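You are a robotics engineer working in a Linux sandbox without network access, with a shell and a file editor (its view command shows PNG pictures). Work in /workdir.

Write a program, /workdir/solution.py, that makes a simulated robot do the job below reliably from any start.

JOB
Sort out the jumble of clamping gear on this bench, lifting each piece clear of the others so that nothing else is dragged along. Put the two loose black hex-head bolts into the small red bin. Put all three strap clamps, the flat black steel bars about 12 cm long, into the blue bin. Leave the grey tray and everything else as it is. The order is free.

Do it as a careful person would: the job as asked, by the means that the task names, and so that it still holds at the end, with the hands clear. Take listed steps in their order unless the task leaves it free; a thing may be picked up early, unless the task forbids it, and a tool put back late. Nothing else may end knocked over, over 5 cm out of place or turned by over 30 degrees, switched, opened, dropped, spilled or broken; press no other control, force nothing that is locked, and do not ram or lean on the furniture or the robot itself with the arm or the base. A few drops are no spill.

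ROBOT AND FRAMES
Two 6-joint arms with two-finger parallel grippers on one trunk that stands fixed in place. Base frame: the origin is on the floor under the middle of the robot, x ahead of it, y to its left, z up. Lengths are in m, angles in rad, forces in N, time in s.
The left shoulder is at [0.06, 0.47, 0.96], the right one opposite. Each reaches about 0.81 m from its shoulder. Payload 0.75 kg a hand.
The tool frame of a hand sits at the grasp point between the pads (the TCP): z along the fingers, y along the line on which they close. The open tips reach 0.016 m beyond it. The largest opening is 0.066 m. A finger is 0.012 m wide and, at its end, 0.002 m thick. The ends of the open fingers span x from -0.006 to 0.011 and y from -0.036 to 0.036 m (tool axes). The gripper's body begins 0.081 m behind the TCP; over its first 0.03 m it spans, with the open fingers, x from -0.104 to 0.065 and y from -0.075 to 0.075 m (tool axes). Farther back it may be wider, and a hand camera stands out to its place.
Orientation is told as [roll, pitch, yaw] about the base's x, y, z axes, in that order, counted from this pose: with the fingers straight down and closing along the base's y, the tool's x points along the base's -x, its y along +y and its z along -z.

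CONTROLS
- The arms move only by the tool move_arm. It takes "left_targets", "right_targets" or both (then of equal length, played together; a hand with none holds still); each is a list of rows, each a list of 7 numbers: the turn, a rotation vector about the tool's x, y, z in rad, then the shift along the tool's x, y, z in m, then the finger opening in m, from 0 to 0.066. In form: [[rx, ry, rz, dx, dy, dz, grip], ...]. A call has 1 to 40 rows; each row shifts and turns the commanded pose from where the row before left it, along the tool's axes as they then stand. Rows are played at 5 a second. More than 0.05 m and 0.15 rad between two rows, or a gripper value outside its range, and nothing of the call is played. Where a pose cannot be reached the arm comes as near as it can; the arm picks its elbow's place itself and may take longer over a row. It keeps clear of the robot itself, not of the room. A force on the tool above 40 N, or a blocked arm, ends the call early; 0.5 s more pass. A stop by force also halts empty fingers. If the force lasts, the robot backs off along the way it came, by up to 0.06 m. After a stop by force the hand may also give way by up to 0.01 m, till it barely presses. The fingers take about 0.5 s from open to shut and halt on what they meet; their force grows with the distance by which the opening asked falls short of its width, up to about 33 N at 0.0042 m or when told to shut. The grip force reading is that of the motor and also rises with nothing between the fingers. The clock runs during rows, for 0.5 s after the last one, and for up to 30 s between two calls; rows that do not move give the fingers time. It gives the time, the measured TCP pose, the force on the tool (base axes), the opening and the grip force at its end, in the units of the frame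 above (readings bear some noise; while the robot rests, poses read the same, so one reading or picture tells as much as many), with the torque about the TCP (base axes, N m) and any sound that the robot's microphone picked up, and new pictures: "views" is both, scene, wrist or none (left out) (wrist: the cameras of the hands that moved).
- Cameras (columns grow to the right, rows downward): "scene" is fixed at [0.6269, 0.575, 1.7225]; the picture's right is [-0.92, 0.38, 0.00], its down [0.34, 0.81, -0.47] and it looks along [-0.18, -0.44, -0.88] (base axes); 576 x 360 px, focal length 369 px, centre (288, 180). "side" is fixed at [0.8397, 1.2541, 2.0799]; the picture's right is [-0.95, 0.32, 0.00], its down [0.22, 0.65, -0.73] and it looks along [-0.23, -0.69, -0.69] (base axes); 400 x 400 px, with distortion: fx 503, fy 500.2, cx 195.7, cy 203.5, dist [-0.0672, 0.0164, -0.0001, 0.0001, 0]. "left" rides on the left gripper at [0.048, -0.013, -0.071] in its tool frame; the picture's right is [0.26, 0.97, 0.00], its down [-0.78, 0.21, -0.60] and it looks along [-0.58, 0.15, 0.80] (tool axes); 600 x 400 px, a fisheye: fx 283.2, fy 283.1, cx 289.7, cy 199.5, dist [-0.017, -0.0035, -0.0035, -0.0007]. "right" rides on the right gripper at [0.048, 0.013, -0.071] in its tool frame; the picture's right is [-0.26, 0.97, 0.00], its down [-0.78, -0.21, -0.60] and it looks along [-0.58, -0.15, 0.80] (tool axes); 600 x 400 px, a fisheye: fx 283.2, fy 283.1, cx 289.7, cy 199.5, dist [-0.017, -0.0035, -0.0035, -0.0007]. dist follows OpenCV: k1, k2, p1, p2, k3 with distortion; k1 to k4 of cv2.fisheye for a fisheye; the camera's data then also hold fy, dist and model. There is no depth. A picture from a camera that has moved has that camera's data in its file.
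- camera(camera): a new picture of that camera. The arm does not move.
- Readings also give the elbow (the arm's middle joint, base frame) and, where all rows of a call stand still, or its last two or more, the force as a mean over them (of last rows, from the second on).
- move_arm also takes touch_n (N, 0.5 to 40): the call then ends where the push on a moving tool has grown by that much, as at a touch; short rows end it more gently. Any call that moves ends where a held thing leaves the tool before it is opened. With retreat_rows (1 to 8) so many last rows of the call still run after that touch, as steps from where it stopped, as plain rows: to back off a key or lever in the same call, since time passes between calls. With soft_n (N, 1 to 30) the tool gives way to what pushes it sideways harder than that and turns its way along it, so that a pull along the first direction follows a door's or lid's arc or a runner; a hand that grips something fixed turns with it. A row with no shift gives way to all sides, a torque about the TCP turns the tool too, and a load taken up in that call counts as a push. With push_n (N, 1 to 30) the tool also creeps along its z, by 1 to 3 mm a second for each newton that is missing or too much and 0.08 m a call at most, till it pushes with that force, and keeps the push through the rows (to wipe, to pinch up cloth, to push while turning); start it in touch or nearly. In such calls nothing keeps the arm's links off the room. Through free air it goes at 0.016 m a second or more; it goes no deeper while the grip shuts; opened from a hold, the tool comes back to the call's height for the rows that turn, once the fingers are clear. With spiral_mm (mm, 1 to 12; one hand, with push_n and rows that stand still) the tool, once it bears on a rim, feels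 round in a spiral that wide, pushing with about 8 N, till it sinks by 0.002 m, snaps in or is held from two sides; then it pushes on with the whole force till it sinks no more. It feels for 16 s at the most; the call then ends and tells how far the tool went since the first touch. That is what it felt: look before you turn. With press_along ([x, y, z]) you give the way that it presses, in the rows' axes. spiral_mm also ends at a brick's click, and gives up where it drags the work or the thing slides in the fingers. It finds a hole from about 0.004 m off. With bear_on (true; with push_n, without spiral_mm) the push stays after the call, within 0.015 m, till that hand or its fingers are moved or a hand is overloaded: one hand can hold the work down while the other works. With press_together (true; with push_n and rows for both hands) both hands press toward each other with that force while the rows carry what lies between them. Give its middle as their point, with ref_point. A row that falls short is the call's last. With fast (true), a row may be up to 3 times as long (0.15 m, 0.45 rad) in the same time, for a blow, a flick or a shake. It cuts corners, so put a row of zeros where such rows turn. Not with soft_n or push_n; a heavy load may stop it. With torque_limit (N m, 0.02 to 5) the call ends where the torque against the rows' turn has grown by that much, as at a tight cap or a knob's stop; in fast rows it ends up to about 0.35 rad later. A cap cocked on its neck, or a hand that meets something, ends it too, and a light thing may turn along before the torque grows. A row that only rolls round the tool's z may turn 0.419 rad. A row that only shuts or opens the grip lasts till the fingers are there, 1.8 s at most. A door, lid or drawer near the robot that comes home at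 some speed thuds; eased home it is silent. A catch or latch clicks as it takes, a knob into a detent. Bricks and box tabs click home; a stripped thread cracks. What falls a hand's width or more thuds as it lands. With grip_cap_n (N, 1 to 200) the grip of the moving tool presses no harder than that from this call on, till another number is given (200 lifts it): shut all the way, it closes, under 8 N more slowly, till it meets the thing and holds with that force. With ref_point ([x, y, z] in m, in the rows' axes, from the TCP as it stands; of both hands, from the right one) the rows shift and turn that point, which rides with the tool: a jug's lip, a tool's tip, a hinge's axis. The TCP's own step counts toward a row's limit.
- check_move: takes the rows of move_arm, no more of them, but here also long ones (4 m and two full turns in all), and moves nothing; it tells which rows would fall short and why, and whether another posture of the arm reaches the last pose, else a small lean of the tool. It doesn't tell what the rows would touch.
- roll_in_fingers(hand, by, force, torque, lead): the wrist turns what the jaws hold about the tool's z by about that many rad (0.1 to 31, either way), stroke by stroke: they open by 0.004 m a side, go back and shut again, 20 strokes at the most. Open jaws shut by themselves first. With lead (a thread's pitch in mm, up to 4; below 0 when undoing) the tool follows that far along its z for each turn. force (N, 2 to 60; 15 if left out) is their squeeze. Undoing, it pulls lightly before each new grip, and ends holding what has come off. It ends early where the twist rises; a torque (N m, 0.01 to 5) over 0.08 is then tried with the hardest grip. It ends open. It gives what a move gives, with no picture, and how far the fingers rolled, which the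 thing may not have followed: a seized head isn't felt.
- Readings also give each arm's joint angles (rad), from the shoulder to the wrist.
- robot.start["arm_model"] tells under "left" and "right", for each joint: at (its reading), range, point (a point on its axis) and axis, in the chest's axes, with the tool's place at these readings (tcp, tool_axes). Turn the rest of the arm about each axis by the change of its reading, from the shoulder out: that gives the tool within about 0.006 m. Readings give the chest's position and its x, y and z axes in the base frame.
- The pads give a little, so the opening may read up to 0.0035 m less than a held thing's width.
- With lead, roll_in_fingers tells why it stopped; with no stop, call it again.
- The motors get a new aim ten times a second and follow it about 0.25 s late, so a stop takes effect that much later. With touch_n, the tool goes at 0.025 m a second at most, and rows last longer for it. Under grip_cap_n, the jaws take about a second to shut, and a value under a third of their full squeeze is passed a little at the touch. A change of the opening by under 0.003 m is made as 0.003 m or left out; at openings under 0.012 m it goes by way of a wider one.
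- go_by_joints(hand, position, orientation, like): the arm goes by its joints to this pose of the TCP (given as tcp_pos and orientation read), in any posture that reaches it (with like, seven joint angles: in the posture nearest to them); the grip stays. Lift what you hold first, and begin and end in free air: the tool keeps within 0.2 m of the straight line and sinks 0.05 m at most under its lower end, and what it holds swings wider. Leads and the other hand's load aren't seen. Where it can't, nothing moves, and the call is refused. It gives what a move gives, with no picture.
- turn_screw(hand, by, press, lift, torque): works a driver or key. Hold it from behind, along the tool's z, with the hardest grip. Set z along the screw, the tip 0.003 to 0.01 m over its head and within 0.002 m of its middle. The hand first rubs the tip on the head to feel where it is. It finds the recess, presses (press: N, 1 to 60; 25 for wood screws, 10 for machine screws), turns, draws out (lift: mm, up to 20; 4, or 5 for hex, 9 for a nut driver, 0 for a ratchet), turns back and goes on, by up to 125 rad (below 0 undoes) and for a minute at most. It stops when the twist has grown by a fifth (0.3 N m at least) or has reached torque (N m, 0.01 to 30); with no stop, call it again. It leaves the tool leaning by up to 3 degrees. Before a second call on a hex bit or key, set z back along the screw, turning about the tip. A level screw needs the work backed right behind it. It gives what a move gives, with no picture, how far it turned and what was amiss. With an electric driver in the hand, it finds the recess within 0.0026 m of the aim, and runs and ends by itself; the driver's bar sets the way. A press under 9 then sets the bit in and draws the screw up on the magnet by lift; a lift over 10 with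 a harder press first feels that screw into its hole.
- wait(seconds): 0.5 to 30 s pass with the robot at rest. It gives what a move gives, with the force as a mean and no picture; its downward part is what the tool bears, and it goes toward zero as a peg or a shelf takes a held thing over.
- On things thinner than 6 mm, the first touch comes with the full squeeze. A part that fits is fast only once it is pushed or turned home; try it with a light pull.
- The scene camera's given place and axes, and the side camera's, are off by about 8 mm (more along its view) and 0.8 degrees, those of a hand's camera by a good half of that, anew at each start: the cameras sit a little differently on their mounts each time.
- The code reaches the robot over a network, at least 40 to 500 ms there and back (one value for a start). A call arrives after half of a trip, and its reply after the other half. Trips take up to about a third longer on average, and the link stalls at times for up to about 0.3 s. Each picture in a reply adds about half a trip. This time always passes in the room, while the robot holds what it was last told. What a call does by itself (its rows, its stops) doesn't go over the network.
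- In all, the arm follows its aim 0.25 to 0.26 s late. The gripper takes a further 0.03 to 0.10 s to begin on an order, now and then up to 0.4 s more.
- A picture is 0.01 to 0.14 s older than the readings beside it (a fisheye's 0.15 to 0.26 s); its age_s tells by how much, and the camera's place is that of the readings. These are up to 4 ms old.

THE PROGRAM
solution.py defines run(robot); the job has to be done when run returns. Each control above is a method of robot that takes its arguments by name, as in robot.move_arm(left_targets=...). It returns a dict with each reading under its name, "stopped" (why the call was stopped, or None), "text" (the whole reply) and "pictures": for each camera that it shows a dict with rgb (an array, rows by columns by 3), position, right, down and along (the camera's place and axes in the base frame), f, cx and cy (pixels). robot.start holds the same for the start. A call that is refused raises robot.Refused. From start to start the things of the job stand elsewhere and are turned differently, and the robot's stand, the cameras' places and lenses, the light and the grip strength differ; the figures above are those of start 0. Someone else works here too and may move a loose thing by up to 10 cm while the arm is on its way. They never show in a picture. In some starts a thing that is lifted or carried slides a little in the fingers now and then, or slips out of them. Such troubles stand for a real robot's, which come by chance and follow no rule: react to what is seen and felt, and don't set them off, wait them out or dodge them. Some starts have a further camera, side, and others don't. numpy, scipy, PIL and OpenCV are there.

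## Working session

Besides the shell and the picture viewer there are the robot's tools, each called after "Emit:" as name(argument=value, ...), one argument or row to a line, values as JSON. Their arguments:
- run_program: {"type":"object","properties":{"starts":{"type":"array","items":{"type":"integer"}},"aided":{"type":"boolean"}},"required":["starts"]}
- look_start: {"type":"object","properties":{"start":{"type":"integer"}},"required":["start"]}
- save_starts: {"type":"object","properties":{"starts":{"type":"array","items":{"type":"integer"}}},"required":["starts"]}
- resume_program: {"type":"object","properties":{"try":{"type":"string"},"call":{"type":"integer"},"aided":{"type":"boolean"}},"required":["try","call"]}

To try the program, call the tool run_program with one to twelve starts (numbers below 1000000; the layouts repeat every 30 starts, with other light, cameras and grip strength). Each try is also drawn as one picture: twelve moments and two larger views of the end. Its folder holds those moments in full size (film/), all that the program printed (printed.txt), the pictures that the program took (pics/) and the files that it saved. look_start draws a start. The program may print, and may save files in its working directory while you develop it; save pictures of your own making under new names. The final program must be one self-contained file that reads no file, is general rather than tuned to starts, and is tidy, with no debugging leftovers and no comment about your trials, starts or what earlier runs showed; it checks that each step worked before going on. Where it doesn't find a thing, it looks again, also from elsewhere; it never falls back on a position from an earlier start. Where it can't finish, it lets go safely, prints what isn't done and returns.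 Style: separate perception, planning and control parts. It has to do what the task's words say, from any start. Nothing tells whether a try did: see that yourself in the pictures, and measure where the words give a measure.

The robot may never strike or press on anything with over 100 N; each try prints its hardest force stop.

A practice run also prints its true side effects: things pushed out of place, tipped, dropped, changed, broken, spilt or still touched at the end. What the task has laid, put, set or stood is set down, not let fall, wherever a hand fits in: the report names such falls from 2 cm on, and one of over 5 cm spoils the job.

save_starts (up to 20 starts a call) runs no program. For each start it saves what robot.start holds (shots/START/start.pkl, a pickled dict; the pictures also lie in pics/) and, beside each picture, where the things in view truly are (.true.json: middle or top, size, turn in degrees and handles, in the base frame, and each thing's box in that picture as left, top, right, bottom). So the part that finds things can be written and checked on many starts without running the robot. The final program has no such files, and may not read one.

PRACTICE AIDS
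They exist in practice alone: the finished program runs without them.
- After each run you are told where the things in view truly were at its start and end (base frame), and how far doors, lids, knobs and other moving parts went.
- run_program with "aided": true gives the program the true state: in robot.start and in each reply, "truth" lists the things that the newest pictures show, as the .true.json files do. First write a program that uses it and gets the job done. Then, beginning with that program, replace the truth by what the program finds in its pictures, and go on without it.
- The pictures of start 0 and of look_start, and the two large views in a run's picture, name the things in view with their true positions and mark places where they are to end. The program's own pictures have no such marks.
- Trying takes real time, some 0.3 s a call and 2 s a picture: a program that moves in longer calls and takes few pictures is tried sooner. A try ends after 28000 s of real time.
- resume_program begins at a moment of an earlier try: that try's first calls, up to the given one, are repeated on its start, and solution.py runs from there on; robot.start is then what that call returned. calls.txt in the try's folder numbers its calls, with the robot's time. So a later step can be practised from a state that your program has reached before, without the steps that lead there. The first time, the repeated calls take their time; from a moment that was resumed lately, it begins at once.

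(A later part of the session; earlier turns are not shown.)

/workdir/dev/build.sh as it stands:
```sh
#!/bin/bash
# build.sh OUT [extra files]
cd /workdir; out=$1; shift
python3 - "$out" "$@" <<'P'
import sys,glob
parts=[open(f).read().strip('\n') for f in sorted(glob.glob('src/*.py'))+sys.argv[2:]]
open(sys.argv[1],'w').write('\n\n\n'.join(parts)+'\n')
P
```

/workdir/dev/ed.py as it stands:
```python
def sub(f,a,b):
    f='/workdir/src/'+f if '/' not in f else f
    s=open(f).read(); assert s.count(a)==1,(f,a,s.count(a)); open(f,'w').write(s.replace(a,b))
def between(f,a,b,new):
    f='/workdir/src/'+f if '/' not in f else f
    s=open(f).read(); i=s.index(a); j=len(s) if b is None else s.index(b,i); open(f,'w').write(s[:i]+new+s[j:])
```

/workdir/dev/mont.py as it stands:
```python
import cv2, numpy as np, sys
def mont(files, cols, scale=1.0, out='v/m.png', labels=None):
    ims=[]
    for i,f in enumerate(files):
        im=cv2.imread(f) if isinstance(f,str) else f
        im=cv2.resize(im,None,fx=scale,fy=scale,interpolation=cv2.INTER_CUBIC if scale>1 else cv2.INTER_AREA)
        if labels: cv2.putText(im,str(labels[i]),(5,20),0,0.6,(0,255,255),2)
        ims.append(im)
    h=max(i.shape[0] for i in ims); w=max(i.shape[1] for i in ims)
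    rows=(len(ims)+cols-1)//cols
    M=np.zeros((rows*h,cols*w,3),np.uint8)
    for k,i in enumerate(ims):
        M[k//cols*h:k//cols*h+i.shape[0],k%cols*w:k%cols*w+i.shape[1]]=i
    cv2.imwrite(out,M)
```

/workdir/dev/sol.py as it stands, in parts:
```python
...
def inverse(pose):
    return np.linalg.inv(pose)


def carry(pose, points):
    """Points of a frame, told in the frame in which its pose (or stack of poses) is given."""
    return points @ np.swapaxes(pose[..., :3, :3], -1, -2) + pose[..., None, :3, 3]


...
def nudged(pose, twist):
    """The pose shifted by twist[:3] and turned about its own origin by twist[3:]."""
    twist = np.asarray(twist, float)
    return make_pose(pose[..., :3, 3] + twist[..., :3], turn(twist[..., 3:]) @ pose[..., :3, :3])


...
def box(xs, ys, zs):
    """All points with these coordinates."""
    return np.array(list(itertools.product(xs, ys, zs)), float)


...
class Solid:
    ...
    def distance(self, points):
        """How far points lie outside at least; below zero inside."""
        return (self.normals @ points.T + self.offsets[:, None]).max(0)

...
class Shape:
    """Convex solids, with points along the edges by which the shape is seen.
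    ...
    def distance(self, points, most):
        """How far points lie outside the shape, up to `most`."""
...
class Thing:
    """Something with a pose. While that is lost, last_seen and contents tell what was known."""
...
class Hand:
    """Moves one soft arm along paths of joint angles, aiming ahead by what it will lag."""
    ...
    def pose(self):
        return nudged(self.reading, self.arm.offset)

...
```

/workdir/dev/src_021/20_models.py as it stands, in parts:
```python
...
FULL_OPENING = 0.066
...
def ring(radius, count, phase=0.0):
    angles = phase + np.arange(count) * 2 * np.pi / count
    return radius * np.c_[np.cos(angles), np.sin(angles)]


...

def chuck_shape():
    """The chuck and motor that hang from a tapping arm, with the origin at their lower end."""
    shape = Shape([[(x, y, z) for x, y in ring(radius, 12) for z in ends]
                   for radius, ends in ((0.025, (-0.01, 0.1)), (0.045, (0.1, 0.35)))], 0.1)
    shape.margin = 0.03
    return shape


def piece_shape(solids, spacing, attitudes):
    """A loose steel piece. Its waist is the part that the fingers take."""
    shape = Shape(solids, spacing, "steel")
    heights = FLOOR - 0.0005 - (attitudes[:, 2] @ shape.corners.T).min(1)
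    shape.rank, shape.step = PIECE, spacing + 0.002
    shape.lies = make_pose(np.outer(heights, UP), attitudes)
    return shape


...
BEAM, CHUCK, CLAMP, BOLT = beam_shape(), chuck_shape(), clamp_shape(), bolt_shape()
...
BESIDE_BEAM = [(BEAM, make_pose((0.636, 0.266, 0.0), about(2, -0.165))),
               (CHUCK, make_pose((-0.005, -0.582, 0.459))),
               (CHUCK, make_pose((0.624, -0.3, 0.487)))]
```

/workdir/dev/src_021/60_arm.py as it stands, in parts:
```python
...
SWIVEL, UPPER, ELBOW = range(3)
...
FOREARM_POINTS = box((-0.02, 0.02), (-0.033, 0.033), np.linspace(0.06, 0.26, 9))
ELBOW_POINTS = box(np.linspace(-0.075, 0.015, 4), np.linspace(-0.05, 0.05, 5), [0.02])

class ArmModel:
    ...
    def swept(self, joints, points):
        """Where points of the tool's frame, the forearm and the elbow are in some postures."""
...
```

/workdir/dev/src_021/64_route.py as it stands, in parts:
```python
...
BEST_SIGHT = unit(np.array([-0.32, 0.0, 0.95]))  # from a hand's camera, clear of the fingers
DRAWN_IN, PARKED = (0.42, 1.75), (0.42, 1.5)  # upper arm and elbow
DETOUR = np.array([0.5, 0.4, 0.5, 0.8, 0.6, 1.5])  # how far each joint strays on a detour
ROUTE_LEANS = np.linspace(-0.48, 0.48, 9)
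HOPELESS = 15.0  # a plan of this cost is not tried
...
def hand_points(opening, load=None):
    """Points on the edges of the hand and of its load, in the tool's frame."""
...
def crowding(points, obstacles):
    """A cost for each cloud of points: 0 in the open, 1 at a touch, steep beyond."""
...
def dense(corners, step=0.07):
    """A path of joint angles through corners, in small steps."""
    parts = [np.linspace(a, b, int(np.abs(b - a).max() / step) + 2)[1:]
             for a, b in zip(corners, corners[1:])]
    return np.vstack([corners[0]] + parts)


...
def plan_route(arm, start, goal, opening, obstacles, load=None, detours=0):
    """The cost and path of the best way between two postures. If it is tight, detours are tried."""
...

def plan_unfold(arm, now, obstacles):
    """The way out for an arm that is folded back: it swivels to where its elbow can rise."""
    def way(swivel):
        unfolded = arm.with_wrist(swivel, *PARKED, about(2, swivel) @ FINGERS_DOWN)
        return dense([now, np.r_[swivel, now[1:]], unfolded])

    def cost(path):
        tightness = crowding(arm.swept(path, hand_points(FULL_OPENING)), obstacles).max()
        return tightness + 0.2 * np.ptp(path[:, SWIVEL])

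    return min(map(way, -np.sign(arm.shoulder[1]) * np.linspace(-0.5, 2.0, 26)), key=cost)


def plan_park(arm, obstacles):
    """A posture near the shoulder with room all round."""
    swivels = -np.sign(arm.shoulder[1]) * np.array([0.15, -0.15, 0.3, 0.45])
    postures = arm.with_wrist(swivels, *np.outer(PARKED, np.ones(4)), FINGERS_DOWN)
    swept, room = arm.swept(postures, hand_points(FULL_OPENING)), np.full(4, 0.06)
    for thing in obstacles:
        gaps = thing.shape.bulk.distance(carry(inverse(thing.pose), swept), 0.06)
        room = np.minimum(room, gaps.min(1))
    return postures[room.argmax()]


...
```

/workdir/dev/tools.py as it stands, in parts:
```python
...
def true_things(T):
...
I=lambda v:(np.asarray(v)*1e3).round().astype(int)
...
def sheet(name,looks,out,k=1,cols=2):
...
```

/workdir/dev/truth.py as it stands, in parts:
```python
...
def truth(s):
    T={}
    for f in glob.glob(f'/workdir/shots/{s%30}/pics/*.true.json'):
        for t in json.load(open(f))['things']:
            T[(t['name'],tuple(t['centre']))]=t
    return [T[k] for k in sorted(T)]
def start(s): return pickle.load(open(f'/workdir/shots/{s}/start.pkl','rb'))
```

View /workdir/v/u1.png

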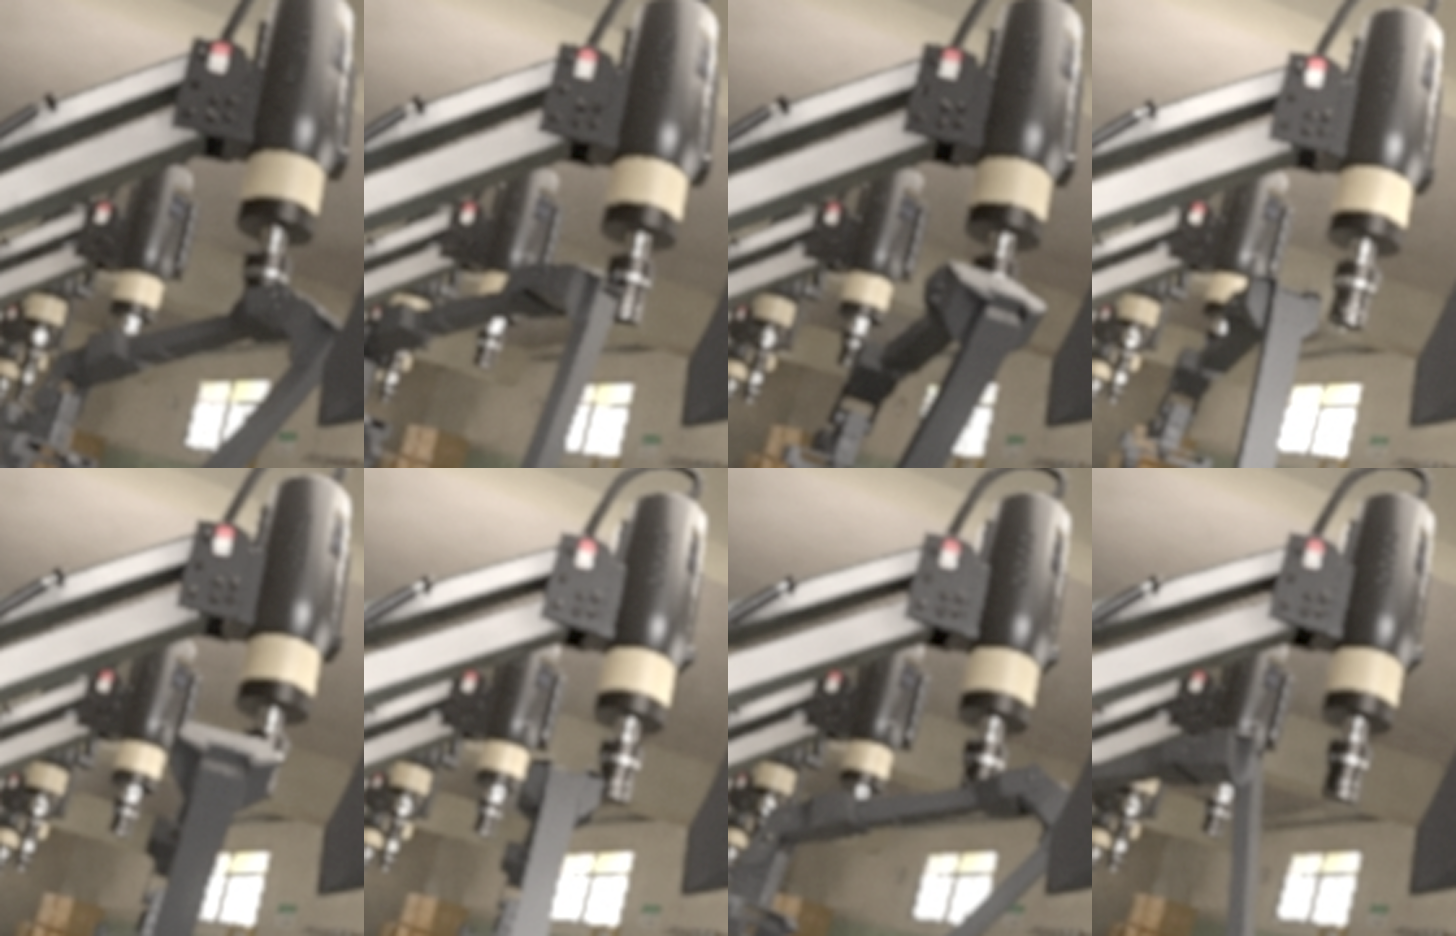

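```bash
cd /workdir && export OMP_NUM_THREADS=1 && PYTHONPATH=dev python3 - <<'E'
from ed import *
between('20_models.py','def chuck_shape():','def piece_shape(','''def chuck_shape():
    """The chuck and motor that hang from a tapping arm, with the origin at their lower end."""
    shape = Shape([[(x, y, z) for x, y in ring(0.045, 12) for z in (-0.02, 0.35)]], 0.1)
    shape.margin = 0.015
    return shape


''')
sub('20_models.py','(0.624, -0.3, 0.487)','(0.629, -0.299, 0.48)')
sub('60_arm.py','''ELBOW_POINTS = box(np.linspace(-0.075, 0.015, 4), np.linspace(-0.05, 0.05, 5), [0.02])''','''ELBOW_POINTS = np.array([(x - 0.05, y, 0.02) for x, y in ring(0.062, 16)])''')
sub('64_route.py','''DRAWN_IN, PARKED = (0.42, 1.75), (0.42, 1.5)  # upper arm and elbow
''','''DRAWN_IN, PARKED = (0.42, 1.75), (0.42, 1.5)  # upper arm and elbow
TUCKED_IN = (0.3, 1.85, 0.0, 1.1, 1.5)  # all joints but the swivel
''')
between('64_route.py','def plan_unfold(','def plan_park(','''def plan_unfold(arm, now, obstacles):
    """The way for an arm that is folded back: outward, up where its elbow has most room, and in."""
    def way(swivel):
        return dense([now, np.r_[swivel, now[1:]], np.r_[swivel, TUCKED_IN], np.r_[0, TUCKED_IN]])

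    def cost(path):
        tightness = crowding(arm.swept(path, hand_points(FULL_OPENING)), obstacles).sum()
        return tightness + np.ptp(path[:, SWIVEL])

    return min(map(way, np.sign(arm.shoulder[1]) * np.linspace(0, 1.2, 5)), key=cost)


''')
E
dev/build.sh dev/sol.py; cd dev; python3 - <<'E'
from tools import *
for s in (9,5):
  for k in range(4):
    class R: start=start(s)
    h=Hand(R,'right'); A=true_things(truth(s)); B=next(a for a in A if a.shape is BEAM); B0=B.pose
    B.pose=nudged(B.pose,np.random.default_rng(k).normal(size=6)*[.005,.005,0,0,0,.02]*(k>0))
    A+=[Thing('b',sh,B.pose@p) for sh,p in BESIDE_BEAM]
    p=plan_unfold(h.arm,h.joints,A); c,r=plan_route(h.arm,p[-1],plan_park(h.arm,A),.066,A,detours=200); W=h.arm.swept(np.vstack([p,r]),hand_points(.066))
    print(s,p[:,0].min(),[I(sh.distance(carry(inverse(B0@q),W),.1).min()) for sh,q in BESIDE_BEAM],I(W[...,2].min()),round(c,1),len(r))
E
```

```text
9 -1.2 [np.int64(65), np.int64(100), np.int64(-18)] 869 0.0 25
9 -1.2 [np.int64(65), np.int64(100), np.int64(-18)] 869 0.0 25
9 -1.2 [np.int64(65), np.int64(100), np.int64(-18)] 869 0.0 25
9 -1.2 [np.int64(65), np.int64(100), np.int64(-18)] 869 0.0 25
5 0.0 [np.int64(-14), np.int64(100), np.int64(24)] 869 2.9 35
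5 0.0 [np.int64(-14), np.int64(100), np.int64(24)] 869 2.7 35
5 0.0 [np.int64(-14), np.int64(100), np.int64(24)] 869 2.0 35
5 0.0 [np.int64(-14), np.int64(100), np.int64(24)] 869 1.7 36
```

```bash
cd /workdir && export OMP_NUM_THREADS=1 && PYTHONPATH=dev python3 - <<'E'
from ed import *
between('64_route.py','def plan_unfold(','def plan_park(','''def plan_unfold(arm, now, obstacles):
    """The way for an arm that is folded back: round to where its elbow has most room, and up."""
    def cost(path):
        tightness = crowding(arm.swept(path, hand_points(FULL_OPENING)), obstacles).max()
        return tightness + np.ptp(path[:, SWIVEL])

    swivels = np.sign(arm.shoulder[1]) * np.linspace(-0.6, 1.2, 7)  # from inward to outward
    return min((dense([now, np.r_[swivel, now[1:]], np.r_[swivel, TUCKED_IN],
                       np.r_[swivels[0], TUCKED_IN]]) for swivel in swivels), key=cost)


''')
E
dev/build.sh dev/sol.py; cd dev; cat > u4.py <<'E'
from tools import *
for s in (9,5):
  for k in range(5):
    class R: start=start(s)
    h=Hand(R,'right'); A=true_things(truth(s)); B=next(a for a in A if a.shape is BEAM); B0=B.pose
    B.pose=nudged(B.pose,np.random.default_rng(k).normal(size=6)*[.005,.005,0,0,0,.02]*(k>0))
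    A+=[Thing('b',sh,B.pose@p) for sh,p in BESIDE_BEAM]
    p=plan_unfold(h.arm,h.joints,A); c,r=plan_route(h.arm,p[-1],plan_park(h.arm,A),.066,A,detours=200); W=h.arm.swept(np.vstack([p,r]),hand_points(.066))
    print(s,p[:,0].min(),p[p[:,1]>.1][0,0],I([sh.distance(carry(inverse(B0@q),W),.1).min() for sh,q in BESIDE_BEAM]),I(W[...,2].min()),round(c,1),len(r))
E
python3 u4.py; cd ..; grep -v '^    [lr] c\|cand\|  look' runs/021_start95/out.txt | cut -c1-150 | sed -n 1,60p
```

```text
9 -1.2 -1.2 [ 64 100 -18] 869 0.0 25
9 -1.2 -1.2 [ 64 100 -18] 869 0.0 25
9 -1.2 -1.2 [ 64 100 -18] 869 0.0 25
9 -1.2 -1.2 [ 64 100 -18] 869 0.0 25
9 -1.2 -1.2 [ 64 100 -18] 869 0.0 25
5 0.0008455377696814417 0.6 [ 55 100  20] 869 0.0 25
5 0.0008455377696814417 0.6 [ 55 100  20] 869 0.0 25
5 0.0008455377696814417 0.3 [ 48 100  20] 869 0.0 25
5 0.0008455377696814417 0.6 [ 55 100  20] 869 0.0 25
5 0.0008455377696814417 0.6 [ 55 100  20] 869 0.0 25
FIXTURES ['[388 -92 776] -119', '[302  41 776] 90', '[591 278 776] 4', '[ 346 -194  776] 24'] 36s
FACE [303  32 776]
FACE [303  32 776]
PLACE b4 [333 -21 790] -70
PLACE b3 [276 -27 790] -119
PLACE s2 [272  74 796] 89
PLACE s1 [335  74 796] 89
PLACE s0 [317 149 796] 1
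TAKE s1 [335  74 796] 89 cost 0.4 [44 21  0] lean [ 0.42 -0.12]
LOSE s1
DELIVER blue bin
      carry 16.6 to [573 274 803] 104
      carry 15.3 to [572 273 802] 94
      carry 9.4 to [573 273 802] 94
PLACE s1 [577 271 796] 94
TAKE s2 [271  74 796] 89 cost 0.2 [44 21  0] lean [ 0.43 -0.  ]
LOSE s2
DELIVER blue bin
      carry 10.2 to [533 270 804] 113
      carry 11.3 to [616 276 810] 113 z[-0.18 -0.19  0.97]
      carry 10.2 to [616 276 810] 113 z[-0.18 -0.19  0.97]
PLACE s2 [624 273 796] 113
LOSE s1
LOSE s2
FACE [589 277 776]
FACE [589 277 776]
PLACE s2 [574 274 796] 95
PLACE s1 [613 277 796] 110
TAKE s0 [317 150 796] 0 cost 3.9 [32 10 17] lean [ 0.52 -0.12]
LOSE s0
PLACE s0 [319 133 796] 0
TAKE s0 [319 133 796] 0 cost 1.5 [36 21  0] lean [0.52 0.  ]
LOSE s0
DELIVER blue bin
      carry 10.1 to [530 275 797] -66
      carry 8.1 to [530 275 797] -66
      carry 7.3 to [530 275 797] -66
PLACE s0 [539 273 796] -65
TAKE b4 [330 -21 790] -70 cost 2.2 [27 14  0] lean [ 0.24 -0.2 ]
LOSE b4
DELIVER red bin
      carry 6.6 to [ 361 -178  792] -46 z[0.   0.26 0.97]
      carry 1.8 to [ 361 -178  792] -46 z[0.   0.26 0.97]
PLACE b4 [ 368 -174  790] -47
LOSE b4
PLACE b4 [ 366 -180  790] -45
TAKE b3 [274 -26 790] -120 cost 2.1 [27 14  0] lean [0.29 0.2 ]
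LOSE b3
DELIVER red bin
      carry 2.4 to [ 328 -208  791] 124
      carry 2.1 to [ 328 -207  791] 124
      carry 0.6 to [ 328 -207  791] 124
PLACE b3 [ 329 -204  790] 124
END 1042s real 232s cpu
```

```bash
cd /workdir; grep -v 'cand' runs/021_start95/out.txt | cut -c1-130 | awk '/carry 10.2 to \[616/{f=1} f{print; n++} n>12{exit}'; echo; grep -v cand runs/021_start113/out.txt | cut -c1-150 | grep -B12 -A22 STOP | head -60
```

```text
      carry 10.2 to [616 276 810] 113 z[-0.18 -0.19  0.97]
    l c43 t190 q [-159  777 1382] e [-1  0 -1 -2 -2 -1] mm [1 0 0] F 19 w 0.0197
    l c44 t192 q [-159  887 1308] e [ 0 -6  3 -1 -5 -1] mm [1 1 3] F 12 w 0.0197
    l c45 t193 q [-160  895 1307] e [ 0 -6  2 -6  2 11] mm [ 0 -1  4] F 16 w 0.0197
    l c46 t194 q [-161  900 1302] e [-1 -9 -4  0  0 -1] mm [ 2 -1  7] F 17 w 0.0197
    l c47 t196 q [-162  901 1300] e [-1  1 -2  2 -1 -4] mm [1 0 0] F 16 w 0.0197
PLACE s2 [624 273 796] 113
    l c49 t200 q [-210  597 1470] e [ -1 -11   2  -6  -2   3] mm [ 0 -1  5] F 9 w 0.0307
LOSE s1
LOSE s2
  look 13 c51 [527 279 900] [-10  -2  -5  63 -26 -74] tray:0.74 blue:0.90 2.2s
FACE [589 277 776]
    l c52 t214 q [  24  370 1628] e [ 4 -3 -1 -5  6 13] mm [0 1 2] F 15 w 0.0658

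    l c6 t68 q [-828 1055  692] e [  2  -2 -12  -6  16   1] mm [0 0 5] F 9 w 0.066
  look 2 c7 [495 -19 888] [  5   4   5 -62  55  57] tray:0.82 s0:0.56 s1:0.53 s2:0.74 b3:0.88 b4:0.84 4.1s
    l c8 t73 q [-838 1094  743] e [-2  5  4 -7 -2  1] mm [-3 -1 -4] F 6 w 0.0439
LOSE s0
PLACE s0 [472  50 797] -1
  look 3 c9 [487 -20 848] [  5   4   5 -62  55  58] tray:0.84 s0:0.75 s1:0.59 s2:0.90 b3:0.88 4.6s
    l c10 t77 q [-838 1155  764] e [-1  6 -7 -6  4  6] mm [-1 -1 -1] F 7 w 0.0439
LOSE s1
    l c12 t81 q [-852 1167  556] e [ -1   9 -10   1   2   0] mm [ 0 -1 -2] F 20 w 0.0197
DELIVER blue bin
  look 4 c13 [481 -27 855] [  4   4   5 -63  57  57] tray:0.79 s2:0.87 b3:0.88 1.9s
      carry 12.9 to [657 256 800] 111
  STOP 14 the strap clamp slipped out [-0.85  1.17  0.53 -0.13  0.64 -2.2 ] dq [ 377    0   -6 -669 -330  698]
SETBACK the strap clamp slipped out
FACE [459 -67 776]
    l c16 t100 q [-1159   806  1116] e [-2 -9  9 11 -7 -9] mm [0 0 3] F 24 w 0.066
  look 5 c17 [356 -21 899] [ -1   5   2 -57  59  52] tray:0.82 s0:0.77 s2:0.74 b3:0.80 2.3s
FACE [459 -67 776]
    l c18 t105 q [-764  807 1077] e [  0  -4   0 -14  -2   6] mm [-1 -2  3] F 6 w 0.066
  look 6 c19 [449  37 907] [  4   5   6 -70  29  63] tray:0.70 s0:0.70 s2:0.70 1.7s
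PLACE s1 [517 -63 797] 87
TAKE s2 [428 -25 796] 89 cost 0.8 [44 21  0] lean [ 0.52 -0.12]
    l c20 t130 q [-858  920  982] e [-1 -5  5 -5 -3  1] mm [-1  0  2] F 7 w 0.066
  look 7 c21 [427 -19 881] [  5   5   8 -65  43  66] tray:0.84 s0:0.68 s1:0.85 s2:0.58 b3:0.89 b4:0.87 2.7s
    l c22 t132 q [-859  958 1020] e [ 1  0 -5 -3  6  3] mm [0 0 1] F 5 w 0.0439
  look 8 c23 [428 -19 850] [  6   4   8 -63  46  68] tray:0.87 s1:0.76 s2:0.58 1.8s
    l c24 t135 q [-860 1023 1047] e [ 1  2 -5 -6  4 13] mm [ 0 -1  0] F 6 w 0.0439
LOSE s2
    l c26 t139 q [-875 1039  841] e [ -1  16   1   0 -10   8] mm [ -1   0 -10] F 15 w 0.0197
DELIVER blue bin
  look 9 c27 [424 -28 848] [  5   4   8 -65  49  66] s1:0.76 2.1s
      carry 6.3 to [657 257 797] 111
    l c28 t143 q [-599 1047  599] e [ 3  3  3 -4  1  0] mm [ 0  1 -3] F 30 w 0.0197
  look 10 c29 [550  74 918] [  6   6   7 -67  38  53] tray:0.73 1.9s
      carry 5.3 to [657 257 797] 111
--
  look 24 c96 [471  29 846] [  0   6  -1 -68  46  40] tray:0.86 s0:0.69 b4:0.64 1.5s
    l c97 t357 q [-963 1124  809] e [-1  3 -1  1 -1 -4] mm [ 0  0 -1] F 7 w 0.0408
LOSE s0
    l c99 t361 q [-977 1132  617] e [-1  7 -5 -5  5 -1] mm [-1  0 -3] F 18 w 0.0197
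DELIVER blue bin
LOSE b4
PLACE b4 [ 482 -122  790] -71
  look 25 c100 [462  26 855] [  0   6  -1 -68  47  39] tray:0.86 b4:0.87 2.3s
      carry 5.7 to [654 199 797] -7
    l c101 t366 q [-746 1137  535] e [  2   5 -15 -11   9   4] mm [1 0 1] F 10 w 0.0197
  look 26 c102 [616  99 907] [  1   5  -1 -77  54  33] s2:0.78 1.6s
      carry 15.6 to [629 231 798] -69
  STOP 108 stopped in row 4 (left hand): the force on the tool passed its limit at 40 N (the readings are from after the stop); the commanded pose is 
SETBACK stopped in row 4 (left hand): the force on the tool passed its limit at 40 N (the readings are from after the stop); the commanded pose is now
DELIVER blue bin
  look 27 c109 [469 -12 992] [  4  11   7 -71  29  45] tray:0.69 1.9s
      carry 2.7 to [629 232 799] -68
    l c110 t404 q [-478 1155  376] e [  1 -16  -4  -6  -4   2] mm [ 1 -1 12] F 10 w 0.0197
  look 28 c111 [539  61 982] [  5  10  10 -68  38  53] tray:0.70 1.6s
      carry 2.7 to [629 232 799] -68
    l c112 t408 q [-163 1148  561] e [ -1  -7  11 -19  -4  10] mm [-1 -3  4] F 4 w 0.0197
  look 29 c113 [625 234 924] [  5   8  10 -62  12  59] tray:0.61 blue:0.90 2.3s
      carry 2.1 to [630 232 797] -67
    l c114 t413 q [-344 1150  573] e [  5  -9 -17 -23   8  -1] mm [ 3 -2 12] F 14 w 0.0197
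```

```bash
cd /workdir; export OMP_NUM_THREADS=1; grep -v cand runs/021_start113/out.txt | cut -c1-150 | awk '/c114/{f=1} f{print; n++} n>24{exit}'; cd dev; python3 rp.py 021_start113 25 0; python3 rp.py 021_start113 26 0; python3 - <<'E'
from tools import *
sheet('021_start113',[25,26,29,30],'u1.png')
E
```

```text
    l c114 t413 q [-344 1150  573] e [  5  -9 -17 -23   8  -1] mm [ 3 -2 12] F 14 w 0.0197
    l c115 t415 q [-344 1139  607] e [  6 -46  -7 -27  -4   5] mm [ 8 -4 32] F 25 w 0.0199
    l c116 t416 q [-343 1141  605] e [ 1  2 -3 -4  1  0] mm [0 0 0] F 6 w 0.0199
SETBACK the way down into the blue bin is blocked
    l c117 t418 q [-164 1158  551] e [-3 10  1 -9 -2 13] mm [-1 -3 -5] F 13 w 0.0197
DELIVER blue bin
  look 30 c118 [630 229 928] [  5   9  11 -61  13  60] tray:0.60 blue:0.91 1.9s
      carry 3.9 to [620 255 800] 101
    l c120 t429 q [ -93 1168  551] e [-1 11  1 -4  2  1] mm [-1 -1 -6] F 18 w 0.0197
  look 31 c121 [616 262 934] [  5   9  11 -65   6  64] blue:0.81 2.1s
      carry 1.8 to [618 255 799] 101
    l c122 t433 q [-217 1174  536] e [ -3   5 -14  -5   1  -5] mm [ 2 -3  2] F 9 w 0.0197
    l c123 t435 q [-295 1171  603] e [ -1  -2   7 -11  -8   8] mm [-1 -2  0] F 15 w 0.0197
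    l c124 t436 q [-295 1171  605] e [-1 -1 -9 -9  9  0] mm [ 0 -2  3] F 5 w 0.0197
    l c125 t438 q [-295 1169  616] e [-1 -5 -6 -8  2  0] mm [ 1 -2  5] F 8 w 0.0197
    l c126 t439 q [-294 1170  618] e [ 1  1  2 -6 -7  9] mm [ 1 -1 -1] F 5 w 0.0197
PLACE s0 [619 250 796] 101
    l c128 t443 q [ -89 1169  550] e [ -3   0   0 -11   2   9] mm [-1 -3  2] F 16 w 0.0307
  look 32 c130 [616 260 942] [  6   9  11 -63   6  64] blue:0.77 1.6s
    l c131 t454 q [-145  413 1517] e [  5  -7  17 -12 -16  14] mm [-2  0 -2] F 17 w 0.0658
TAKE b3 [ 430 -128  790] -119 cost 2.2 [27 14  0] lean [ 0.29 -0.2 ]
    r c132 t461 q [ 641  645 1385] e [ 2 -2 -2  4  1  3] mm [-1  2  2] F 7 w 0.066
  look 33 c133 [ 430 -136  885] [  3   3   4  55   5 -23] tray:0.88 b3:0.77 b4:0.78 2.1s
    r c134 t464 q [ 638  734 1422] e [ 1 -1  2  5 -2 -5] mm [-1  1  0] F 7 w 0.0269
  look 34 c135 [ 425 -135  834] [  4   3   3  51   0 -29] tray:0.84 b3:0.81 b4:0.79 1.8s
[-0.98  1.13  0.62  0.44  1.28  2.14] [-3  1 13] [ 542 -189  776] [654 260 776]
3.2+1.2 [654 199 797] [ 1.  -0.1] [-0.46  1.13  0.55  0.68  1.39  2.75] [0.0, 0.0, 0.5, 0.0, 0.0, 1.9, 0.0, 0.0] route 1.3
3.9+1.2 [630 232 797] [ 0.2 -1. ] [-0.17  1.13  0.55 -0.8   1.35 -1.72] [0.0, 0.0, 0.8, 0.0, 0.0, 0.7, 0.0, 0.0] route 131.7
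4.2+1.2 [615 290 800] [ 0. -1.] [-0.07  1.13  0.55 -0.8   1.53 -1.57] [0.0, 0.0, 0.8, 0.0, 0.0, 1.0, 0.0, 0.0] route 118.4
4.3+1.2 [630 232 797] [ 0.2 -1. ] [-0.17  1.13  0.55 -0.8   1.35 -1.71] [0.0, 0.0, 0.8, 0.0, 0.0, 0.7, 0.0, 0.0] route 131.7
4.5+1.2 [613 290 800] [ 0.2 -1. ] [-0.07  1.13  0.55 -0.78  1.53 -1.76] [0.0, 0.0, 0.8, 0.0, 0.0, 1.0, 0.0, 0.0] route 123.5
4.5+1.2 [629 231 799] [ 0.4 -0.9] [-0.18  1.13  0.55 -0.79  1.35 -1.89] [0.0, 0.0, 1.7, 0.0, 0.0, 0.3, 0.0, 0.0] route 133.2
[-0.75  1.14  0.54  0.62  1.04  2.2 ] [-3  1 14] [ 542 -189  776] [654 260 776]
3.9+1.2 [629 231 798] [ 0.4 -0.9] [-0.17  1.14  0.55 -0.83  1.37 -1.88] [0.0, 0.0, 0.9, 0.0, 0.0, 0.3, 0.0, 0.0] route 140.4
4.0+1.2 [629 232 798] [ 0.4 -0.9] [-0.17  1.14  0.55 -0.82  1.37 -1.89] [0.0, 0.0, 1.0, 0.0, 0.0, 0.3, 0.0, 0.0] route 141.1
4.1+1.2 [629 231 797] [ 0.4 -0.9] [-0.17  1.14  0.55 -0.83  1.37 -1.88] [0.0, 0.0, 1.1, 0.0, 0.0, 0.3, 0.0, 0.0] route 140.7
4.2+1.2 [630 232 797] [ 0.2 -1. ] [-0.16  1.14  0.55 -0.84  1.37 -1.72] [0.0, 0.0, 0.9, 0.0, 0.0, 0.7, 0.0, 0.0] route 141.4
4.3+1.2 [629 231 798] [ 0.4 -0.9] [-0.17  1.14  0.55 -0.83  1.37 -1.88] [0.0, 0.0, 0.9, 0.0, 0.0, 0.3, 0.0, 0.0] route 140.5
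4.5+1.2 [613 291 801] [ 0.2 -1. ] [-0.07  1.14  0.55 -0.81  1.54 -1.77] [0.0, 0.0, 0.7, 0.0, 0.0, 0.9, 0.0, 0.0] route 131.8
```

View /workdir/v/u1.png

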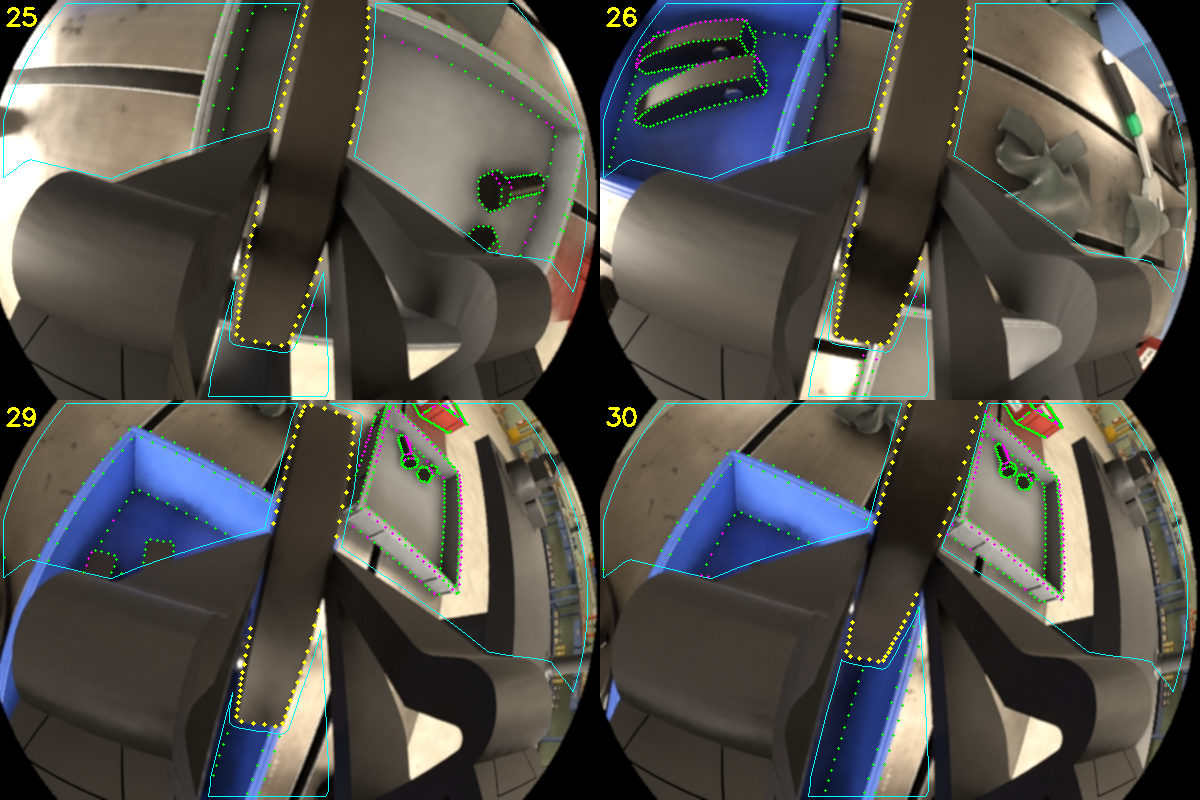

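```bash
cd /workdir && rm -rf dev/src_026 && cp -r src dev/src_026 && dev/build.sh solution.py dev/logw.py && python3 -c "import solution"
```

```text
(no output)
```

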